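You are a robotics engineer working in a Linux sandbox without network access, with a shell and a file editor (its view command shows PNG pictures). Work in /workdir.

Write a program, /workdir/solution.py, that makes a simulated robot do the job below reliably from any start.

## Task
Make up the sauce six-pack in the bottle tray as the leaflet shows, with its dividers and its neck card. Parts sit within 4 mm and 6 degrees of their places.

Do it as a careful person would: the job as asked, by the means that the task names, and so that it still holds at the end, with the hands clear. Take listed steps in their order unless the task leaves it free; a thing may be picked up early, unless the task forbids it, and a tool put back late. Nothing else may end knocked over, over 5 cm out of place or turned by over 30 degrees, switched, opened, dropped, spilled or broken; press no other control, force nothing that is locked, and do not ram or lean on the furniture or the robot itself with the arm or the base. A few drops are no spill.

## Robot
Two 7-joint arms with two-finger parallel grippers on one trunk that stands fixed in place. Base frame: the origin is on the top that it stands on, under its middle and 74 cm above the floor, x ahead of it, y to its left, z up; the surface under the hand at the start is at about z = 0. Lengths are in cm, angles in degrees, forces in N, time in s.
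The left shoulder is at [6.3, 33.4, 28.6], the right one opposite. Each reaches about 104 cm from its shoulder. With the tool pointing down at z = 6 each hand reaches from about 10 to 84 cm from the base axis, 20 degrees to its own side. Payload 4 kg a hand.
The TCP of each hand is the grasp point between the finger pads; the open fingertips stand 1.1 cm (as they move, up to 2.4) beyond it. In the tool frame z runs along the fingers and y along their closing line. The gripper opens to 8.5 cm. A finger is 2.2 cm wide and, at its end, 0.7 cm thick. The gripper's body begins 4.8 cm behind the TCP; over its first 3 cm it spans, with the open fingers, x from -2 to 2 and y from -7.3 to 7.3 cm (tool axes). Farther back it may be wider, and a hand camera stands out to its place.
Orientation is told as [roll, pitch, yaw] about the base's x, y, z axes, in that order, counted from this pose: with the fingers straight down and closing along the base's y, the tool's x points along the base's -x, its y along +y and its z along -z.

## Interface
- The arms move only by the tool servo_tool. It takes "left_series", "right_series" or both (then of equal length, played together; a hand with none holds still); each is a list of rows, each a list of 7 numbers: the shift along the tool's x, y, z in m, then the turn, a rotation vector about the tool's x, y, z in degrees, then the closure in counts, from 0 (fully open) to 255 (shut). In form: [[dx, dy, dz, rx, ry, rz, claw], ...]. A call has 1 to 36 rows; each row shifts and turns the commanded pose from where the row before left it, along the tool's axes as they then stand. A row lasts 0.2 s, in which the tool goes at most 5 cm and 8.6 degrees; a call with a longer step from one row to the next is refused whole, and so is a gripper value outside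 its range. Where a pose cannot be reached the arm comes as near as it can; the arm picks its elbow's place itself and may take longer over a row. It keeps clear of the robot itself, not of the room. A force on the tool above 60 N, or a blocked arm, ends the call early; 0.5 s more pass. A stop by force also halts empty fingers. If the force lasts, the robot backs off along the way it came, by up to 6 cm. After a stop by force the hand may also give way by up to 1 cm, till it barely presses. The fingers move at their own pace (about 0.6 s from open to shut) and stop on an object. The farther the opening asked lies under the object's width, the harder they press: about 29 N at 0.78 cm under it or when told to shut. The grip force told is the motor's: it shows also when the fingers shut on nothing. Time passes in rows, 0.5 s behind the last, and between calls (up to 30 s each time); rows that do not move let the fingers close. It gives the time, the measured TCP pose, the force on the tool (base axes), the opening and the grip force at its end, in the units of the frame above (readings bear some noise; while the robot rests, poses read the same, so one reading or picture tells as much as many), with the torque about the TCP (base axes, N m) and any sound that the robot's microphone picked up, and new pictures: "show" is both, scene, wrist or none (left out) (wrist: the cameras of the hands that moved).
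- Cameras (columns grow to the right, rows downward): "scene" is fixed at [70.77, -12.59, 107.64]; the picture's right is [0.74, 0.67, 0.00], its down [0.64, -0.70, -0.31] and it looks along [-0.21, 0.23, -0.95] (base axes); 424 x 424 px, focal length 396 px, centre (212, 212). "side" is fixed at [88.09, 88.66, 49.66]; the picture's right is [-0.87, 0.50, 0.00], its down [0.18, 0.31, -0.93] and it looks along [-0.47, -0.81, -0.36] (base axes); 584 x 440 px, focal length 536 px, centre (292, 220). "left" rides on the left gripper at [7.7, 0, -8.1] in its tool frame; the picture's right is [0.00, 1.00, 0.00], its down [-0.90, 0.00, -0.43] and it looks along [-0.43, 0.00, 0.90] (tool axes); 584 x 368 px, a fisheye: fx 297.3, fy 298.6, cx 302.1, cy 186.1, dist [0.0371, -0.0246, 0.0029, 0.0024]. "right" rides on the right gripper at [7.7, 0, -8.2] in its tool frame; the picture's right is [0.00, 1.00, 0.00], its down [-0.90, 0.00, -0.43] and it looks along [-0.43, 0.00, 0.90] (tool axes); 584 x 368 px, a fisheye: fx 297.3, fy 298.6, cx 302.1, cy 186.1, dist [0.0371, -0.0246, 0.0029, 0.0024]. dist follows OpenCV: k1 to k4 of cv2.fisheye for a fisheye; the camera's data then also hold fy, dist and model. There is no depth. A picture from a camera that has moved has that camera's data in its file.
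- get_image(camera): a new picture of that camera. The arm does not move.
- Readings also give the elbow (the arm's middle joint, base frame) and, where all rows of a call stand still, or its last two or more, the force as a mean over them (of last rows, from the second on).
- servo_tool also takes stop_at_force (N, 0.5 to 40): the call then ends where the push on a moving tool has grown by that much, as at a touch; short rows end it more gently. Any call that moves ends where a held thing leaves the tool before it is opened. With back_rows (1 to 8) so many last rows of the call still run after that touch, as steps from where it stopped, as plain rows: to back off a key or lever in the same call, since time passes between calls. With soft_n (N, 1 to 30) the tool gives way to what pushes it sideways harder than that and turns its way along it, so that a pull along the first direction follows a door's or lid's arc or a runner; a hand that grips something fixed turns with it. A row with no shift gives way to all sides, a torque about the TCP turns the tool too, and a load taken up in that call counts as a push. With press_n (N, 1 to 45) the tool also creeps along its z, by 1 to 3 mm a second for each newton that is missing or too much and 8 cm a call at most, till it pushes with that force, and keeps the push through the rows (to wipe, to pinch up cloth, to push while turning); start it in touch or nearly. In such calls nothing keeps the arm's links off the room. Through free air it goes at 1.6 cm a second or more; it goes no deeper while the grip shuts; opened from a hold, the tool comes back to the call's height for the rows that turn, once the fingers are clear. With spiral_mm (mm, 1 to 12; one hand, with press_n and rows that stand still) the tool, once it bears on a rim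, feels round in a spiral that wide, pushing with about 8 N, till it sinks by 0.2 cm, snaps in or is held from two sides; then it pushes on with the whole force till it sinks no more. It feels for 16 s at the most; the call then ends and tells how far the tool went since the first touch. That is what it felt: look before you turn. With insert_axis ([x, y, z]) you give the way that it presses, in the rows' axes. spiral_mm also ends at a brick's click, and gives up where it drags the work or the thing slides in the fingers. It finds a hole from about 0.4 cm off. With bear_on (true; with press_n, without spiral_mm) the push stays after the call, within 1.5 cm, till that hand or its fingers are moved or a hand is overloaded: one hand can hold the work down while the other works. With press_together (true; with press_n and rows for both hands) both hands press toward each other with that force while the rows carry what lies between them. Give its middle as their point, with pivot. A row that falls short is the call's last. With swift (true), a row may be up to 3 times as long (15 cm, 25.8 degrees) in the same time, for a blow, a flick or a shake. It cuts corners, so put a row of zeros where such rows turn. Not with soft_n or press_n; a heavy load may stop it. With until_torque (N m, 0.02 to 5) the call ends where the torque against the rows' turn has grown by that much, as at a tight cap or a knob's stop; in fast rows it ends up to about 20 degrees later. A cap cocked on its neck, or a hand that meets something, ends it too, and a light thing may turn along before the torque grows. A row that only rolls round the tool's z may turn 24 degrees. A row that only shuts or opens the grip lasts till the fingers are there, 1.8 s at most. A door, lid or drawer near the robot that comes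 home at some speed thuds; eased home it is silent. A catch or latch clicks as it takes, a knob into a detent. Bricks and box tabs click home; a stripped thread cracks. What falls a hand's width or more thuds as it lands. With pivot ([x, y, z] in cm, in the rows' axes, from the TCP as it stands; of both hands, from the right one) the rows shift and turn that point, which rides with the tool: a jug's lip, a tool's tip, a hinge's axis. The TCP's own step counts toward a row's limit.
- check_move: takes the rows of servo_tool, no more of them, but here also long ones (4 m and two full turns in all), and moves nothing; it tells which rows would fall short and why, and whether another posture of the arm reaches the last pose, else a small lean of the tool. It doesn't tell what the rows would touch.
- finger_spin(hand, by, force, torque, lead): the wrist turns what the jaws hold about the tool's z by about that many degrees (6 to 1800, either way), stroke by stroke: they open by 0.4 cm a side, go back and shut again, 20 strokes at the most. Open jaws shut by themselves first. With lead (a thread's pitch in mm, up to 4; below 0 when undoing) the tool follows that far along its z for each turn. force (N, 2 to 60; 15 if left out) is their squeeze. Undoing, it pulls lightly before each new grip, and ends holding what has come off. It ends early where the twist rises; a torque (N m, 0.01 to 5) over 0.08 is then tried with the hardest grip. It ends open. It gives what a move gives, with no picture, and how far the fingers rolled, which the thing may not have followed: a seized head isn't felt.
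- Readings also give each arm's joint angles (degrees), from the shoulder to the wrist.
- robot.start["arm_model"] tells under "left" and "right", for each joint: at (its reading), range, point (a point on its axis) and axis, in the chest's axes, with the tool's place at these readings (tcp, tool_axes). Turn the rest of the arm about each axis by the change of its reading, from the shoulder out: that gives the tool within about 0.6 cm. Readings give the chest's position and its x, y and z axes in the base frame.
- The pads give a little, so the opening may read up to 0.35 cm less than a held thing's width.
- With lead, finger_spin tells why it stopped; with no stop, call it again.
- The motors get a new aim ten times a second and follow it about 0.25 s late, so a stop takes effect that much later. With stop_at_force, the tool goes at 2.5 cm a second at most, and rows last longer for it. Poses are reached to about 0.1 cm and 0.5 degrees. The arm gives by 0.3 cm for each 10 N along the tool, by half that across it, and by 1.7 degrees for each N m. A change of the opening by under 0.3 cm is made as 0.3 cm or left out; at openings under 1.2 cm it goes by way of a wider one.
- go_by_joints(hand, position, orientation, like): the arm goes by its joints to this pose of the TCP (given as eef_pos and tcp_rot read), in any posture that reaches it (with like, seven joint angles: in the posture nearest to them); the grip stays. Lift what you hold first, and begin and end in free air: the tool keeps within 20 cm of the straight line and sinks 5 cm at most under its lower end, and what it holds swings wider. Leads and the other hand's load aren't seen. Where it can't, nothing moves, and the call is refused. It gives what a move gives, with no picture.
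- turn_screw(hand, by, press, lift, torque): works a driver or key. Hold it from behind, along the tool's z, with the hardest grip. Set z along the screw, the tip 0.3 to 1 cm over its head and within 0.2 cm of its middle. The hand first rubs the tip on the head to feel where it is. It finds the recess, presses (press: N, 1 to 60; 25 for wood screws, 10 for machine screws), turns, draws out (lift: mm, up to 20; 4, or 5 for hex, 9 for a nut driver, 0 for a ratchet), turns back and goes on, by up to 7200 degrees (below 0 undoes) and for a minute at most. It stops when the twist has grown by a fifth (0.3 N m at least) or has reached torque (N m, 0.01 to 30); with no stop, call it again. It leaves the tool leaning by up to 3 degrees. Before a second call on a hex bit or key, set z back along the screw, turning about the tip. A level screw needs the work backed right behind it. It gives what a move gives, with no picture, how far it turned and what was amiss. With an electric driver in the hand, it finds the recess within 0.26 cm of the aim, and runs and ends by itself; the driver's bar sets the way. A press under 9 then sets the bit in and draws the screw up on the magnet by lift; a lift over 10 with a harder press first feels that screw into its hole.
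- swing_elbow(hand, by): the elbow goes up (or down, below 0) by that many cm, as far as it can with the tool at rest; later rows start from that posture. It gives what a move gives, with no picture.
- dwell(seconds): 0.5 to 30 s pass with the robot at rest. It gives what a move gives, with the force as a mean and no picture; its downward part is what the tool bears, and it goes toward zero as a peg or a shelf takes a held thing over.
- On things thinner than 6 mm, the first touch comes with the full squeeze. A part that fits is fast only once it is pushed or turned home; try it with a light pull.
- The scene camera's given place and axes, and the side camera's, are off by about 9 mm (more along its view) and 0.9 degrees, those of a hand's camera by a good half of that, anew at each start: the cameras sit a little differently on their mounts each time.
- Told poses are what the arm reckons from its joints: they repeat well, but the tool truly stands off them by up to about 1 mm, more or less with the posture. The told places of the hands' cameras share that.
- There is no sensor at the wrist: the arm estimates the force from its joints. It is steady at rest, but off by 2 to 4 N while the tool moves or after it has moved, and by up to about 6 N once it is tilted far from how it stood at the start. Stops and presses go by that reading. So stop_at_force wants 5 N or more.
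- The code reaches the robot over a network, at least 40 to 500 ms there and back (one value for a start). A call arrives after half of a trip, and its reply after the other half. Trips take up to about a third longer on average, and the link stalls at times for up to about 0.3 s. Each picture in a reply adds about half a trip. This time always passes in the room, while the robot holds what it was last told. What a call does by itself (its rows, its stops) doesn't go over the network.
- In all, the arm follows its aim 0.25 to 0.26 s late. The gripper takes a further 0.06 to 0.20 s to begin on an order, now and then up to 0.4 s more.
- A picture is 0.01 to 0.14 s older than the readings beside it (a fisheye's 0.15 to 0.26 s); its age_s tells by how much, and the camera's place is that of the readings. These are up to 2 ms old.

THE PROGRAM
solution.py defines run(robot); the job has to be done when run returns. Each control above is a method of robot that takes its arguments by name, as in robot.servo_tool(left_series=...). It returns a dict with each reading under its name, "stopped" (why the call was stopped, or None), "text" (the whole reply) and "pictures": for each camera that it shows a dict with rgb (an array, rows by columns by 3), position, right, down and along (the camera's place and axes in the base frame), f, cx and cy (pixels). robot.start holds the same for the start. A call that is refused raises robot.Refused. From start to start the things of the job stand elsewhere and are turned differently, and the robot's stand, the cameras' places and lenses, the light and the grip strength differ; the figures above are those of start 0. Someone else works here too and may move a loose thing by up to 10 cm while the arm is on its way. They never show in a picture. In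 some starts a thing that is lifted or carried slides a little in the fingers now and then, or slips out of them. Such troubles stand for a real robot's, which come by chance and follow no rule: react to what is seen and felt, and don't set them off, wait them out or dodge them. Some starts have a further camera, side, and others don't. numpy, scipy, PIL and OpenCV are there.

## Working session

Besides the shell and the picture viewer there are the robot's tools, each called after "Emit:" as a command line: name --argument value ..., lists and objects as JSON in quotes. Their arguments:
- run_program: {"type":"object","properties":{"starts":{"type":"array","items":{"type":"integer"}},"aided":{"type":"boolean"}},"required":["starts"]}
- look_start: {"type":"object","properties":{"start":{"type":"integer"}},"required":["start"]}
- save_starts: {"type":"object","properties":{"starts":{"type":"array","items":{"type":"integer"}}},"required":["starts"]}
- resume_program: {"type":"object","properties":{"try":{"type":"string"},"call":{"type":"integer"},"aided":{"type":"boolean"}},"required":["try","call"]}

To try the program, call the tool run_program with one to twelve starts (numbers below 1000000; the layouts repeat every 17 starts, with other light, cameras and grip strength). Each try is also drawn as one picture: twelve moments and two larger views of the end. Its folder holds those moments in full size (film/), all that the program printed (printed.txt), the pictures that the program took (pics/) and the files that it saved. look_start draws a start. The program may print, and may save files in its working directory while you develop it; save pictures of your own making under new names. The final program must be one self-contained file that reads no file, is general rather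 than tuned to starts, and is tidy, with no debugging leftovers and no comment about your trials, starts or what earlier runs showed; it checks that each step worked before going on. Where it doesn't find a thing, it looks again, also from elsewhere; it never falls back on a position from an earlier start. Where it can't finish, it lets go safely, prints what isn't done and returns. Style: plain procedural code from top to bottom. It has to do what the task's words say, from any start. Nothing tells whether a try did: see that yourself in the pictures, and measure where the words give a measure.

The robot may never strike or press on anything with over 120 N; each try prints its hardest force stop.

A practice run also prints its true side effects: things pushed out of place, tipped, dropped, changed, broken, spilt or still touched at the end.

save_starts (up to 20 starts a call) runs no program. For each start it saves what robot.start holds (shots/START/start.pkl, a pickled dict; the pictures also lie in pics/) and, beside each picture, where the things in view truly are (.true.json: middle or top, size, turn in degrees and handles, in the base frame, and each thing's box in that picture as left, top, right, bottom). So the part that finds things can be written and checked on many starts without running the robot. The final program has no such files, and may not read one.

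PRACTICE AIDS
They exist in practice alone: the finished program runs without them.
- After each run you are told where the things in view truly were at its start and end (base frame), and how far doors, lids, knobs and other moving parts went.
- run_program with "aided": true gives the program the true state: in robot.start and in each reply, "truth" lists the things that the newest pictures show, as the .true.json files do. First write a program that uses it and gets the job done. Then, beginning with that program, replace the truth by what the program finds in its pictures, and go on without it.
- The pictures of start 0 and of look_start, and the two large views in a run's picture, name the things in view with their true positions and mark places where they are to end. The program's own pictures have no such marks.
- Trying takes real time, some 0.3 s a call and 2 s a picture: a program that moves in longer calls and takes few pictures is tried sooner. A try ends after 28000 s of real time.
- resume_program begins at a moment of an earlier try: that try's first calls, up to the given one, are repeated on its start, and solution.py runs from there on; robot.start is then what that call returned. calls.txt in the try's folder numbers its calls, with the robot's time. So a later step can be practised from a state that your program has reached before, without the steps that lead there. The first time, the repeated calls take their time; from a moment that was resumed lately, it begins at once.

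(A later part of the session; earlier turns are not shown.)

```bash
cd /workdir && cat src/40_plan.py
```

```text
# ---------------------------------------------------------------- obstacles

def solids_of(thing):
    """The room that a thing takes up."""
    kind, T = thing["kind"], thing["pose"]
    if thing["lost"]:
        height, radius = (27, 35) if kind == "leaflet" else (14, 15)
        return [solid(upright(T, 0), (0, 0), (0, 0), (0, height), radius)]
    if kind in COLOURS:
        return [solid(T, (0, 0), (0, 0), (0, z), r) for z, r in ((8.6, BOTTLE_RADIUS), (BOTTLE_HEIGHT, CAP_RADIUS))]
    if kind in DIVIDER_HALF:
        half = DIVIDER_HALF[kind]
        return [solid(T, (-half, half), (-0.15, 0.15), (0, DIVIDER_HEIGHT))]
    if kind == "card":
        x, y, z = NECK_CARD
        return [solid(T, (-x, x), (-y, y), (0, 0.3)), solid(T, (-5, 5), (-0.15, 0.15), (0, z))]
    if kind == "tray":
        x, y, z = TRAY
        walls = [solid(T, (-x, x), sorted((s * y, s * (y - 0.3))), (0, z)) for s in (-1, 1)]
        walls += [solid(T, sorted((s * x, s * (x - 0.3))), (-y, y), (0, z)) for s in (-1, 1)]
        x, y, z = TRAY_FRAME
        return walls + [solid(T, (-x, x), (-y, y), (0, z))]
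    if kind == "rack":
        x, y, z = RACK
        return [solid(T, (-x, x), (-y, y), (0, z))]
    board = T @ LEAFLET_BOARD
    return [solid(board, (-21.6, 21.6), (-0.3, 3), (-1, 8)), solid(board, (-22, 22), (-0.7, 3), (8, 31.3)),
            solid(T, (-21.6, 21.6), (-1, 10), (0, 13)), solid(T, (-21.6, 21.6), (-9, 0), (0, 1))]


def solids_except(job, *left_out):
    return [s for thing in job["things"] if not any(thing is t for t in left_out) for s in solids_of(thing)]


def outline_points(kind):
    """Points over the outside of a part, in its frame."""
    if kind in COLOURS:
        return lathe((BOTTLE_RADIUS, 0), (BOTTLE_RADIUS, 3.8), (BOTTLE_RADIUS, 7.7), (CAP_RADIUS, BOTTLE_HEIGHT))[::3]
    if kind == "card":
        x, y, _ = NECK_CARD
        return np.array([(a, b, 0) for a in np.linspace(-x, x, 8) for b in np.linspace(-y, y, 5)])
    half = DIVIDER_HALF[kind]
    return np.array([(a, 0, z) for a in np.linspace(-half, half, 9) for z in (0, 2.9, DIVIDER_HEIGHT)])


# ---------------------------------------------------------------- grips

LIFT = 7.5
PARTED = 3.0
LEANS = (0, -10, 10, -20, 20, -30, 30, -40, 40, -48, 48)


def stands(part):
    return lean_of(part["pose"]) < 12


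def grip_at(spot, lean, widths, cost, beyond=0.9, roll=0, spin=0):
    """A tool pose in the frame of a part, with the part's width there and the openings that take and free it."""
    return {"tool": frame(*spot, roll=roll) @ frame(yaw=spin, pitch=lean) @ DOWN @ frame(z=-beyond), "cost": cost,
            **dict(zip(("width", "around", "release"), widths))}


@functools.lru_cache(None)
def usual_grips(kind):
    """The grips from above by which a part goes into the tray. The hand may lean along its pads."""
    if kind in COLOURS:
        return [grip_at((0, 0, 11.95), lean, (2.6, 5.0, 3.5), 0) for lean in LEANS]
    if kind == "card":
        return [grip_at((x, 0, NECK_CARD[2] - 0.7), lean, (0.3, 3.0, 1.2), 0.3 * abs(x), 1.2)
                for lean in LEANS for x in (0, -2.4, 2.4)]
    return [grip_at((x, 0, DIVIDER_HEIGHT - 1.1), lean, (0.3, 2.6, 1.5), 0.3 * abs(x))
            for lean in LEANS for x in ((0, -4.8, 4.8) if kind == "long" else (-2.2, 2.2))]


@functools.lru_cache(None)
def rescue_grips(kind):
    """The grips for a part that has fallen over."""
    plate, sides = (0.3, 2.0, 2.0), (-1, 1)
    if kind in COLOURS:
        holds = [(5.8, (4.6, 7.0, 6.5), 0), (5.8, (4.6, 5.4, 5.4), 2), (2.5, (4.6, 5.6, 5.6), 3),
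                 (12.0, (2.6, 3.4, 3.4), 20)]
        grips = [grip_at((0, 0, height), s * lean, widths, cost)
                 for height, widths, cost in holds for lean in (25, 45, 55, 70, 90, 115, 145) for s in sides]
    elif kind == "card":
        grips = [grip_at((x, -s * (NECK_CARD[1] - 0.2), 0.15), lean, plate, 1, 0.9, 90 * s)
                 for x in (-PITCH / 2, PITCH / 2) for s in sides for lean in (0, -30, 30)]
    else:
        body = DIVIDER_HALF[kind] - 0.9
        holds = [(7.4, 0.9, 0, 2), (7.2, 1.75, 0, 3), (6.4, 1.75, 0, 5)]
        holds += [(7.2, 1.2, s * lean, 4) for s in sides for lean in (25, 50)]
        grips = [grip_at((x, 0, DIVIDER_HEIGHT / 2), lean, (DIVIDER_HEIGHT, around, around), cost, beyond, 90 * s)
                 for x in (0, 1.6 - body, body - 1.6) for s in sides for around, beyond, lean, cost in holds]
        grips += [grip_at((s * (body - 0.6), 0, z), s * lean, plate, 1)
                  for s in sides for z, lean in ((4.4, 65), (4.4, 90), (1.6, 90), (1.6, 125))]
        grips += [grip_at((x, 0, 0.8), lean, plate, 1) for x in (2 - body, body - 2) for lean in (150, 180, 210)]
    own = solids_of({"kind": kind, "pose": frame(), "lost": False})
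    balls = [placed_balls(grip["tool"][None], hand_balls(grip["around"]))[0] for grip in grips]
    return [grip for grip, b in zip(grips, balls) if np.all(distance_to(own, b[:, :3], table=False) > b[:, 3])]


def drag_grips(kind):
    """Ways to hold the parted fingertips just above a lying bottle or divider."""
    parted, tips = (PARTED,) * 3, finger_reach(PARTED) + 0.5
    if kind in COLOURS:
        return [grip_at((0, 0, 4), s * (90 + lean), parted, 0, tips + 1.75) for s in (-1, 1) for lean in (0, -15, 15)]
    return [grip_at((x, 0, DIVIDER_HEIGHT / 2), lean, parted, 0, tips + 0.15, 90, spin)
            for x in (0, -2, 2) for lean in (0, -15, 15) for spin in range(0, 360, 45)]


def grips_for(part):
    kind = part["kind"]
    if stands(part):
        return usual_grips(kind)
    return rescue_grips(kind) + (usual_grips(kind) if kind not in COLOURS or lean_of(part["pose"]) < 45 else [])


def likenesses(kind, T):
    """The turns that leave a part at a pose looking the same. A fallen bottle's first one has y level."""
    if kind not in COLOURS:
        return [frame(), frame(yaw=180)]
    first, step = (0, 30) if lean_of(T) < 1 else (np.degrees(np.arctan2(T[2, 1], T[2, 0])), 15)
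    return [frame(yaw=first + yaw) for yaw in range(0, 360, step)]


def options(job, hand, part, T, grips, opening, height=LIFT, other=None):
    """Ways to reach a part at the pose T, each with the joint angles from which the hand goes in."""
    other = rest_posture(job, other_hand(hand)) if other is None else other
    found = []
    for width, wide in sorted({(grip["width"], grip[opening]) for grip in grips}):
        room = surroundings(job, hand, wide, solids_except(job, part), other=other)
        pairs = [(grip, turn) for turn in likenesses(part["kind"], T) for grip in grips
                 if (grip["width"], grip[opening]) == (width, wide)]
        goals = np.array([T @ turn @ grip["tool"] for grip, turn in pairs])
        shut = np.flatnonzero(ball_room(room["solids"], placed_balls(goals, hand_balls(width))) > 0)
        tilt = 180 - lean_of(goals)
        awkward = (tilt / 28) ** 2 + 0.25 * (tilt > 3) + 4 * np.abs(goals[:, 2, 1])
        q, index, cost = strokes(room, goals[shut], height)
        found += [{"hand": hand, "q": angles, "grip": pairs[i][0], "turn": pairs[i][1], "cost": c + awkward[i]}
                  for angles, i, c in zip(q, shut[index], cost)]
    return found


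def tool_at(pose, way):
    return pose @ way["turn"] @ way["grip"]["tool"]


def grips_in(ways):
    return list({id(way["grip"]): way["grip"] for way in ways}.values())


def pairings(job, part, place, takes, puts):
    """Transfers made of a way to take a part and a way to put it with the same grip, best first."""
    plans = []
    for grip in grips_in(puts):
        firsts, seconds = ([way for way in ways if way["grip"] is grip] for ways in (takes, puts))
        if not firsts:
            continue
        hand = firsts[0]["hand"]
        q, r = (np.array([way["q"] for way in ways]) for ways in (firsts, seconds))
        cost = np.add.outer(*[[way["cost"] for way in ways] for ways in (firsts, seconds)]) + grip["cost"]
        cost += 0.15 * travel(joints(job, hand), q)[:, None] + 0.4 * travel(q[:, None], r) + (hand != job["busy"])
        for i in np.argsort(cost.min(1))[:3]:
            plans.append({"part": part, "hand": hand, "grip": grip, "place": place, "cost": cost[i].min(),
                          "take": firsts[i], "put": seconds[cost[i].argmin()], "onward": None})
    return sorted(plans, key=lambda plan: plan["cost"])


def burden(plan):
    """The points of a held part in the tool frame, and the direction there that has to stay upright."""
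    into = inv(plan["grip"]["tool"])
    level = stands(plan["part"]) and lean_of(plan["place"]) < 1
    return {"load": carry(into, outline_points(plan["part"]["kind"])), "keep": into[:3, 2] if level else None}


def cheapest(plans):
    return min(filter(None, plans), key=lambda plan: plan["cost"], default=None)


def first_passable(job, plans):
    """The best of some plans that has a free way from its part to its place."""
    for plan in sorted(plans, key=lambda plan: plan["cost"])[:6]:
        hand, held = plan["hand"], burden(plan)
        room = surroundings(job, hand, plan["grip"]["width"], solids_except(job, plan["part"]), held["load"],
                            rest_posture(job, other_hand(hand)))
        if route(room, plan["take"]["q"], plan["put"]["q"], held["keep"]):
            return plan
    return None


def ways_to_take(job, part):
    return {hand: options(job, hand, part, part["pose"], grips_for(part), "around") for hand in HANDS}


def plan_direct(job, part, takes, place):
    """A transfer by one arm."""
    plans = []
    for hand in HANDS:
        puts = options(job, hand, part, place, grips_in(takes[hand]), "release")
        plans += pairings(job, part, place, takes[hand], puts)
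    return first_passable(job, plans)


def plan_handover(job, part, takes, place):
    """A transfer in which one hand holds a fallen part out, so that the other can take it by its top."""
    spots = np.array(list(itertools.product((40, 30, 50, 60), (0, -15, 15, -30, 30), (13, 20, 30, 40))), float)
    spots = spots[distance_to(solids_except(job, part), spots, table=False) > 10]
    spots = spots[np.argsort(norm((spots - (40, 0, 0)) * (1, 1, 1.5)))]
    puts = {hand: options(job, hand, part, place, usual_grips(part["kind"]), "release") for hand in HANDS}
    givers = [hand for hand in HANDS if takes[hand] and puts[other_hand(hand)]]
    for spot, yaw, giver in itertools.product(spots[:30], (0, 40, -40), givers):
        taker = other_hand(giver)
        pose = frame(*spot, yaw, roll=45 if giver == "left" else -45)
        offers = options(job, giver, part, pose, grips_in(takes[giver]), "around", 0)
        for plan in pairings(job, part, pose, takes[giver], offers)[:8:2]:
            catches = options(job, taker, part, pose, grips_in(puts[taker]), "around", other=plan["put"]["q"])
            onward = pairings(job, part, place, [way for way in catches if way["cost"] < 9], puts[taker])
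            if onward and first_passable(job, [plan]) and first_passable(job, onward):
                return {**plan, "onward": first_passable(job, onward)}
    return None


def free_spots(job, part):
    """Bare places on the table where a part can be set down, the handiest first."""
    spots = np.array([(x, y, 1.0) for x in range(0, 80, 5) for y in range(-60, 61, 5)])
    gaps = distance_to(solids_except(job, part) + job["fixed"], spots, table=False)
    good = (gaps > (7 if part["kind"] in COLOURS else 11)) & (inside_edge(job["edge"], spots) > 12)
    cost = norm(spots - centre_of(part)) + 0.5 * norm(spots - job["tray"]["pose"][:3, 3]) - 4 * np.minimum(gaps, 14)
    chosen = []
    for spot in spots[good][np.argsort(cost[good])]:
        if all(norm(spot - other) > 9 for other in chosen):
            chosen.append(spot)
    return [frame(x, y, 0, yaw_of(job["tray"]["pose"])) for x, y, _ in chosen[:10]]


def lying(kind, yaw):
    """The pose of a bottle or divider that lies on the table with its middle over the origin."""
    attitude = frame(z=BOTTLE_RADIUS, pitch=-90) if kind in COLOURS else frame(z=0.15, roll=90)
    return frame(yaw=yaw) @ attitude @ frame(*-middle_of(kind))


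def detours_for(job, part, takes, place, detours):
    """Transfers to free spots from which a part gets on to its place."""
    kind, pose = part["kind"], part["pose"]
    spots = free_spots(job, part)
    rests = [(spot, 0) for spot in spots if kind not in DIVIDER_HALF or stands(part)]
    if detours > 1 and kind != "card" and not stands(part):
        rests += [(spot @ lying(kind, yaw), int(kind in COLOURS)) for spot in spots[:5] for yaw in (0, 90, 180, 270)]
    for rest, further in rests:
        plan = plan_direct(job, part, takes, rest)
        part["pose"] = rest
        rest_of_way = plan and plan_for(job, part, place, further)
        part["pose"] = pose
        if rest_of_way:
            yield {**plan, "cost": plan["cost"] + rest_of_way["cost"] + 2}


def plan_for(job, part, place, detours=2):
    """The next transfer on a part's way to a place: straight there, by both hands or by way of a free spot."""
    takes = ways_to_take(job, part)
    if not any(takes.values()):
        return None
    plan = plan_direct(job, part, takes, place)
    if not plan and part["kind"] not in COLOURS and not stands(part):
        plan = plan_handover(job, part, takes, place)
    if detours and (not plan or plan["cost"] > 20):
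        plan = cheapest([plan, *itertools.islice(detours_for(job, part, takes, place, detours), 2 * detours - 1)])
    return plan


def plan_clearing(job, part):
    """A transfer that moves away a loose part which keeps the hands from another."""
    neighbours = [thing for thing in loose_parts(job) if thing is not part and thing["kind"] not in DIVIDER_HALF]
    for neighbour in sorted(neighbours, key=lambda thing: norm(centre_of(thing) - centre_of(part))):
        takes = ways_to_take(job, neighbour) if norm(centre_of(neighbour) - centre_of(part)) < 16 else None
        for spot in free_spots(job, neighbour) if takes else []:
            plan = norm(spot[:3, 3] - centre_of(part)) > 20 and plan_direct(job, neighbour, takes, spot)
            if plan:
                return plan
    return None


def drags_for(job, part):
    """The slides over the table that a hand can give a lying part, by how much room it gains with them."""
    solids = solids_except(job, part)
    shifts = np.array([length * frame(yaw=yaw)[:3, 0] for length in (3, 6, 10, 16) for yaw in range(0, 360, 10)])
    paths = shifts[:, None] * np.linspace(0, 1, 11)[:, None]
    points = paths[:, :, None] + carry(part["pose"], outline_points(part["kind"]))
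    gaps = distance_to(solids + job["fixed"], points, table=False)
    freedom = np.minimum(gaps, 5).mean(2) + np.minimum(gaps, 3).min(2)
    gains = freedom[:, -1] - freedom[:, 0] - 0.05 * norm(shifts)
    good = gaps.min((1, 2)) > min(gaps[0, 0].min(), 0.4) - 0.1
    good &= inside_edge(job["edge"], points[:, -1]).min(1) > 4
    plans = {}
    for hand in HANDS:
        ways = options(job, hand, part, part["pose"], drag_grips(part["kind"]), "around")
        ways = sorted(ways, key=lambda way: way["cost"])[:20]
        room = surroundings(job, hand, PARTED, solids, other=rest_posture(job, other_hand(hand)))
        for i in np.flatnonzero(good) if ways else []:
            q, goals = np.array([way["q"] for way in ways]), np.array([tool_at(part["pose"], way) for way in ways])
            cost = np.array([way["cost"] for way in ways])
            for shift in paths[i, ::2]:
                q, reached = track(room["arm"], q, frame(*shift) @ goals)
                cost[~reached | (clearance(room, q) < 0.1) | (joint_room(room["arm"], q).min(1) < 0.05)] = np.inf
            if cost.min() < plans.get(i, {"cost": np.inf})["cost"]:
                plans[i] = {"part": part, "hand": hand, "grip": ways[cost.argmin()]["grip"], "cost": cost.min(),
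                            "take": ways[cost.argmin()], "put": None, "shift": shifts[i], "gain": gains[i]}
    return sorted(plans.values(), key=lambda plan: -plan["gain"])


def plan_drag(job, part):
    """A slide under the fingertips that brings a lying part to where it can be gripped, or at least into the open."""
    if part["kind"] == "card" or stands(part) or centre_of(part)[2] > 3.2 or not job["drags"]:
        return None
    plans, pose = drags_for(job, part), part["pose"]
    for plan in plans[:60]:
        part["pose"] = frame(*plan["shift"]) @ pose
        takes = sum(ways_to_take(job, part).values(), [])
        part["pose"] = pose
        if sum(way["cost"] + way["grip"]["cost"] < 10 for way in takes) > 3:
            return plan
    return plans[0] if plans and plans[0]["gain"] > 0.1 else None


def places(job):
    return [(kind, job["tray"]["pose"] @ frame(*offset)) for kind, offset in STEPS]


def sits_at(thing, kind, place):
    off = inv(place) @ thing["pose"]
    square = lean_of(off) < 6 and (kind in COLOURS or abs(off[1, 0]) < 0.1)
    return thing["kind"] == kind and not thing["lost"] and norm(off[:3, 3]) < 0.55 and square


def open_steps(job):
    return [step for step in places(job) if not any(sits_at(thing, *step) for thing in job["things"])]


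def loose_parts(job):
    return [thing for thing in job["things"] if thing["kind"] not in ("tray", "rack", "leaflet")
            and not any(sits_at(thing, *step) for step in places(job))]


def plan_step(job, kind, place):
    """The next transfer toward a step of the leaflet. What has fallen on the tray or over comes first."""
    parts = [part for part in loose_parts(job) if part["kind"] == kind]
    into_tray = inv(job["tray"]["pose"])
    on_tray = [part for part in parts if np.all(np.abs(carry(into_tray, centre_of(part))[:2]) < TRAY[:2])]
    fallen = [part for part in parts if not stands(part)]
    for group in [on_tray] if on_tray else [fallen, [part for part in parts if stands(part)]]:
        plan = cheapest(plan_for(job, part, place) for part in group)
        if not plan or plan["cost"] > 28:
            plan = next(filter(None, (plan_drag(job, part) for part in group)), plan)
        if plan:
            return plan
    for part in on_tray or parts:
        plan = plan_clearing(job, part)
        if plan:
            return plan
    for part in parts:
        part["lost"] = True
    raise Trouble(f"no arm can bring the {NAMES[kind]} to its place")


# ---------------------------------------------------------------- going and looking

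CAMERA = frame(7.7, 0, -8.15)
CAMERA_SIGHT = frame(pitch=-16.5)[:3, 2]


def go(job, hand, q, solids, load=None, keep=None):
    """Bring an arm to a posture through free air."""
    for _ in range(2):
        room = surroundings(job, hand, opening_of(job, hand), solids, load)
        way = route(room, joints(job, hand), q, keep)
        if way is None:
            raise Trouble(f"the {hand} arm finds no free way")
        stopped = follow(job, hand, way)
        if stopped != "another posture":
            break
    if stopped:
        raise Trouble(f"the {hand} arm did not arrive ({stopped})")


def make_way(job, hand):
    """Put the other arm to rest, so that this one can work."""
    other = other_hand(hand)
    rest = rest_posture(job, other)
    if np.abs(joints(job, other) - rest).max() > np.radians(15):
        go(job, other, rest, solids_except(job))
    job["busy"] = hand


def robot_balls(job, camera):
    """Balls round all of the robot that a camera may see."""
    balls = [(0, 0, 1.5, 7), (0, 0, 7, 7), *[(-0.22 * z, 0, 11 + z, 6) for z in range(0, 72, 6)]]
    for hand, arm in job["arms"].items():
        tool, points, _ = forward(arm, joints(job, hand)[None])
        fingers = [(0, s * (opening_of(job, hand) / 2 + 0.5), z, 1.6) for s in (-1, 1) for z in (1, -1, -3)]
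        body = [(0, 0, -z, r) for z, r in ((3, 8), (12, 10), (22, 5), (31, 5.5))]
        balls += [*[(*arm["point"][0, :2], z, 5.5) for z in (4, 11, 18)], *link_balls(points)[0],
                  *placed_balls(tool, np.array(fingers if hand == camera else body, float))[0]]
    return balls


def view_of(job, camera, picture):
    return make_view(picture, job["mounts"].setdefault(camera, np.zeros(6)), robot_balls(job, camera))


def look(job, camera):
    if camera in HANDS:
        time.sleep(PICTURE_AGE)
    return view_of(job, camera, job["robot"].get_image(camera=camera)["pictures"][camera])


def look_round(job, hand, target, distances, count, solids, leans=(0, 15, -15)):
    """Views of a target through a hand's camera, from as different sides as the arm reaches."""
    goals, costs = [], []
    for distance, yaw, lean in itertools.product(distances, range(0, 360, 30), leans):
        goals.append(frame(*target, yaw, lean) @ DOWN @ frame(*(-distance * CAMERA_SIGHT)) @ inv(CAMERA))
        costs.append(((lean - leans[0]) / 20) ** 2 + abs(distance - distances[0]) / 8)
    q, index, cost = strokes(surroundings(job, hand, opening_of(job, hand), solids), goals, 0, least=1.5)
    cost, sides = cost + np.array(costs)[index], np.array(goals)[index, :3, 0]
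    views = []
    for _ in range(count + 2 if len(q) else 0):
        i = np.argmin(cost + 0.5 * travel(joints(job, hand), q))
        cost += 3 * np.maximum(sides @ sides[i], 0) ** 2
        if route(surroundings(job, hand, opening_of(job, hand), solids), joints(job, hand), q[i]):
            go(job, hand, q[i], solids)
            views.append(look(job, hand))
        if len(views) == count:
            break
    return views


def look_aside(job, hand):
    """A view from beside the hand's place, where the faces of a divider under it show. The hand stays there."""
    solids = solids_except(job)
    room = surroundings(job, hand, opening_of(job, hand), solids)
    goals = np.array([raised(job["aim"][hand] @ frame(y=y), z) for z in (2, 6, 11) for y in (9, -9, 6, -6)])
    q, reached = track(room["arm"], np.tile(joints(job, hand), (len(goals), 1)), goals, 6)
    for posture in q[reached & (joint_room(room["arm"], q).min(1) > 0.05) & (clearance(room, q) > 1.5)]:
        if route(room, joints(job, hand), posture):
            go(job, hand, posture, solids)
            return [look(job, hand)]
    return []
```

```bash
cd /workdir && cat src/45_find.py
```

```text
# ---------------------------------------------------------------- finding things

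SURVEYS = [{"left": [(52, 48), (15, 52)], "right": [(50, 12), (20, 12), (50, -25), (18, -25)]},
           {"right": [(35, -50), (65, -5), (-3, -17)], "left": [(35, 30), (65, 28), (-3, 17), (30, 68)]}]
UNSURVEYED = [solid(frame(), (-200, 200), (-200, 200), (0, 28))]
IN_RACK = doubt(1, 0.2, 0, 3, 0, 0.7)
IN_TRAY = doubt(0.15, 0.15, 0, 0, 0, 0.5)


def doubt_of(kind, T):
    """How a thing at a pose may be off: only along the table where it rests on that, else in any way."""
    level = inv(T) @ frame(*carry(T, middle_of(kind)))
    if kind in DIVIDER_HALF and lean_of(T) < 0.1:
        return doubt(1, 0.5, 0, 3, 0, 2)
    if min(lean_of(T), abs(lean_of(T) - 90)) < 0.1:
        return doubt(2, 2, 0, 0, 0, 10, about=level)
    return doubt(0.7, 0.7, 0.7, 6, 6, 6, about=level)


def scenes(job, views, *left_out):
    """The views, set against all things whose places are known."""
    things = [thing for thing in job["things"] if not thing["lost"] and not any(thing is t for t in left_out)]
    return [in_scene(view, things, job["edge"]) for view in views]


def fitted(views, kind, pose, spread=None, reaches=(18, 12, 7, 4, 2)):
    """A thing fitted to the pictures from a rough pose, with the count and share of its outline that agrees."""
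    thing = {"kind": kind, "pose": pose, "lost": False}
    fit(views, [thing], [doubt_of(kind, pose) if spread is None else spread], reaches)
    return thing, *agreement(views, thing)


def straightened(T):
    """A divider that leans a little is taken as upright, through the middle of its top."""
    top = carry(T, (0, 0, DIVIDER_HEIGHT - 1.1))
    return frame(*top[:2], T[2, 3], yaw_of(T)) if lean_of(T) < 7 and abs(T[2, 0]) < 0.03 else T


def fixed_views(job):
    return [look(job, camera) for camera in job["mounts"] if camera not in HANDS]


def survey_views(job, targets):
    """Views from high above the table, ending with both arms at rest."""
    views = []
    for hand in targets:
        for x, y in targets[hand]:
            views += look_round(job, hand, (x, y, 0), (52,), 1, UNSURVEYED, leans=(10, 0, -10, 20))
        go(job, hand, rest_posture(job, hand), UNSURVEYED)
    return views + fixed_views(job)


def vacant(job, space):
    """The columns of a space that are over the table and hold no known thing."""
    spots = space["cells"][:, :, 0] + (0, 0, 0.3)
    corners = [np.concatenate(SHAPES[thing["kind"]]) for thing in job["things"]]
    taken = [solid(thing["pose"], *zip(c.min(0), c.max(0))) for thing, c in zip(job["things"], corners)]
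    return (inside_edge(job["edge"], spots) > 0) & (distance_to(taken + job["fixed"], spots, table=False) > 0.5)


def find_standing(job, views, space, kind, count, least):
    """Add the things of a kind that stand on the table. Returns whether there are enough of them."""
    yaws = [0] if kind in COLOURS else range(0, 180, 6)
    found = search(space, kind, [frame(yaw=yaw) for yaw in yaws], count, vacant(job, space))
    fits = [fitted(views, kind, pose) for score, pose in found if score > least]
    things = [thing for thing, agreeing, _ in fits if agreeing > 10]
    job["things"] += things
    return len(things) == count


def find_leaflet(job, views, space):
    """The leaflet's stand looks much the same from behind, so several guesses are tried on its edges."""
    guesses, allowed = [], vacant(job, space)
    for first in range(0, 360, 30):
        guesses += search(space, "leaflet", [frame(yaw=first + yaw) for yaw in range(0, 30, 6)], 2, allowed)
    facing = [(score, pose) for score, pose in guesses if carry(inv(pose), job["tray"]["pose"][:3, 3])[1] < 0]
    fits = [fitted(views, "leaflet", pose, doubt(4, 4, 0, 0, 0, 10), (24, 12, 5, 2))
            for _, pose in sorted(facing, key=lambda guess: -guess[0])[:6]]
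    fits = [entry for entry in fits if entry[1] > 40 and entry[2] > 0.5]
    if fits:
        job["things"].append(max(fits, key=lambda entry: entry[1])[0])
    return bool(fits)


def grooves(job):
    return [job["rack"]["pose"] @ frame(0, y, RACK_FLOOR) for y in RACK_GROOVES]


def find_dividers(job, views):
    """Tell which groove of the rack holds the long divider."""
    fits = [{kind: fitted(views, kind, groove, IN_RACK, (4, 2)) for kind in DIVIDER_HALF} for groove in grooves(job)]
    longest = max(fits, key=lambda groove: np.prod(groove["long"][1:]) - np.prod(groove["short"][1:]))
    found = [groove["long" if groove is longest else "short"] for groove in fits]
    job["things"] += [{**thing, "pose": upright(thing["pose"], RACK_FLOOR)} for thing, _, _ in found]
    return all(share > 0.3 for _, _, share in found)


def find_things(job, views):
    """List what stands on the table. Returns the kinds of things that are missing."""
    job["things"] = []
    job["edge"] = table_edge_in(views)
    if not find_standing(job, views, tally(scenes(job, views), ROOM[0], (*ROOM[1][:2], 9)), "tray", 1, 0.35):
        return ["tray"]
    job["tray"] = job["things"][-1]
    job["tray_views"] = list(views)
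    fit_cameras(job, (14, 8, 4, 2))
    space = tally(scenes(job, views, job["tray"]), *ROOM)
    missing = [] if find_leaflet(job, views, space) else ["leaflet"]
    missing += [] if find_standing(job, views, space, "card", 1, 0.4) else ["card"]
    against_the_rest = scenes(job, views)
    missing += [colour for colour in COLOURS if not find_standing(job, against_the_rest, space, colour, 2, 0.22)]
    if not find_standing(job, views, space, "rack", 1, 0.13):
        return missing + ["rack"]
    job["rack"] = job["things"][-1]
    return missing + ([] if find_dividers(job, views) else ["short"])


def fit_cameras(job, reaches):
    """Find out how the cameras sit on their mounts, from all views of the tray."""
    tray = job["tray"]
    fit(job["tray_views"], [tray], [doubt_of("tray", tray["pose"])], reaches, list(job["mounts"].values()))


def survey(job):
    """Look over the table until everything is found, then at the tray from close by with each hand."""
    views = [view_of(job, camera, picture) for camera, picture in job["robot"].start["pictures"].items()]
    for hand in HANDS:
        if job["aim"][hand][2, 3] < 33:
            slide_to(job, hand, raised(job["aim"][hand], 33 - job["aim"][hand][2, 3]))
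    for targets in SURVEYS:
        views += survey_views(job, targets)
        missing = find_things(job, views)
        if not missing:
            break
    if missing:
        raise Trouble("not found: " + ", ".join(NAMES[kind] for kind in missing))
    for hand in sorted(HANDS, key=lambda hand: -norm(job["arms"][hand]["point"][0] - centre_of(job["rack"]))):
        make_way(job, hand)
        job["tray_views"] += look_round(job, hand, centre_of(job["tray"]), (26, 32, 40), 4, solids_except(job))
    fit_cameras(job, (8, 4, 2, 2))
    if agreement(job["tray_views"], job["tray"])[1] < 0.5:
        raise Trouble("the tray does not look as it should")


# ---------------------------------------------------------------- finding things again

def is_gone(job, thing, views):
    """Whether pictures show the background where a thing should be."""
    support, against = evidence(scenes(job, views, thing), thing)
    return against > 2 + 0.4 * support


def movables(job):
    return loose_parts(job) + [thing for thing in job["things"] if thing["kind"] == "leaflet"]


def notice_moved(job, views):
    """Mark the loose things as lost that are gone from their places. Returns whether there are any."""
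    for thing in movables(job):
        thing["lost"] = thing["lost"] or is_gone(job, thing, views)
    return any(thing["lost"] for thing in job["things"])


def refit(job, thing, views, reaches):
    """Bring a thing's pose up to date. Returns whether its outline is there."""
    found, agreeing, share = fitted(scenes(job, views, thing), thing["kind"], thing["pose"], reaches=reaches)
    if agreeing < 12 or share < 0.45:
        return False
    thing["pose"] = straightened(found["pose"]) if thing["kind"] in DIVIDER_HALF else found["pose"]
    return True


def guesses_for(job, thing, space):
    """Poses in which a lost thing may be, each with its doubt, if not the usual one, and its credit."""
    kind = thing["kind"]
    seats = [place for other, place in places(job) if other == kind or {kind, other} <= set(COLOURS)]
    guesses = [(place, IN_TRAY, 1.0) for place in seats]
    families = [[frame(yaw=yaw) for yaw in range(0, 1 if kind in COLOURS else 360, 6)]]
    if kind in COLOURS or kind in DIVIDER_HALF:
        families.append([lying(kind, yaw) for yaw in range(0, 360, 6)])
    if kind in DIVIDER_HALF:
        guesses += [(groove, IN_RACK, 1.0) for groove in grooves(job)]
    poses = [(pose, 0.97) for rests in families for _, pose in search(space, kind, rests, 2)]
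    if kind != "leaflet":
        poses += [(pose, 0.88) for seed in range(3) for _, pose in search_freely(space, kind, seed)]
    guesses += [(pose, None, credit) for pose, credit in poses]
    if kind in DIVIDER_HALF:
        upside_down = frame(z=DIVIDER_HEIGHT, roll=180)
        guesses += [(pose @ upside_down, None, credit) for pose, credit in poses if lean_of(pose) > 1]
    return guesses


def locate(job, thing, views, low, high):
    """Search a box for a lost thing, by what the known things leave unexplained. Returns whether it is found."""
    kind, views = thing["kind"], scenes(job, views)
    best = 0
    for pose, spread, credit in guesses_for(job, thing, tally(views, low, high)):
        if evidence(views, {"kind": kind, "pose": pose})[0] < 3:
            continue
        found, agreeing, share = fitted(views, kind, pose, spread, (12, 7, 4, 2))
        support, against = evidence(views, found)
        worth = credit * (support - 3 * against) * (1 + share)
        if worth > max(best, 8) and agreeing > 15 and share > 0.4:
            best = worth
            thing.update(found, pose=straightened(found["pose"]) if kind in DIVIDER_HALF else found["pose"])
    return best > 0


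def views_near(job, target):
    """Views of a spot from all sides, by the working hand or else by the other."""
    views = []
    for hand in (job["busy"], other_hand(job["busy"])):
        if len(views) < 3:
            make_way(job, hand)
            views += look_round(job, hand, target, (38, 46), 4, solids_except(job), leans=(-12, 0, 15))
    return views + fixed_views(job)


def find_again(job, thing):
    """Look for a lost thing near its last place, then all over the table, and see what it has pushed."""
    near = centre_of(thing) * (1, 1, 0)
    views = views_near(job, near + (0, 0, 3))
    for other in movables(job):
        if not other["lost"] and not is_gone(job, other, views):
            refit(job, other, views, (8, 4, 2))
    notice_moved(job, views)
    reach = 40 if thing["kind"] == "leaflet" else 28
    if not locate(job, thing, views, near - (reach, reach, 0), near + (reach, reach, reach)):
        go(job, job["busy"], rest_posture(job, job["busy"]), solids_except(job))
        views += survey_views(job, SURVEYS[0])
        notice_moved(job, views)
        if not locate(job, thing, views, *ROOM):
            raise Trouble(f"the {NAMES[thing['kind']]} is not to be found")
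    thing["just found"] = True
```

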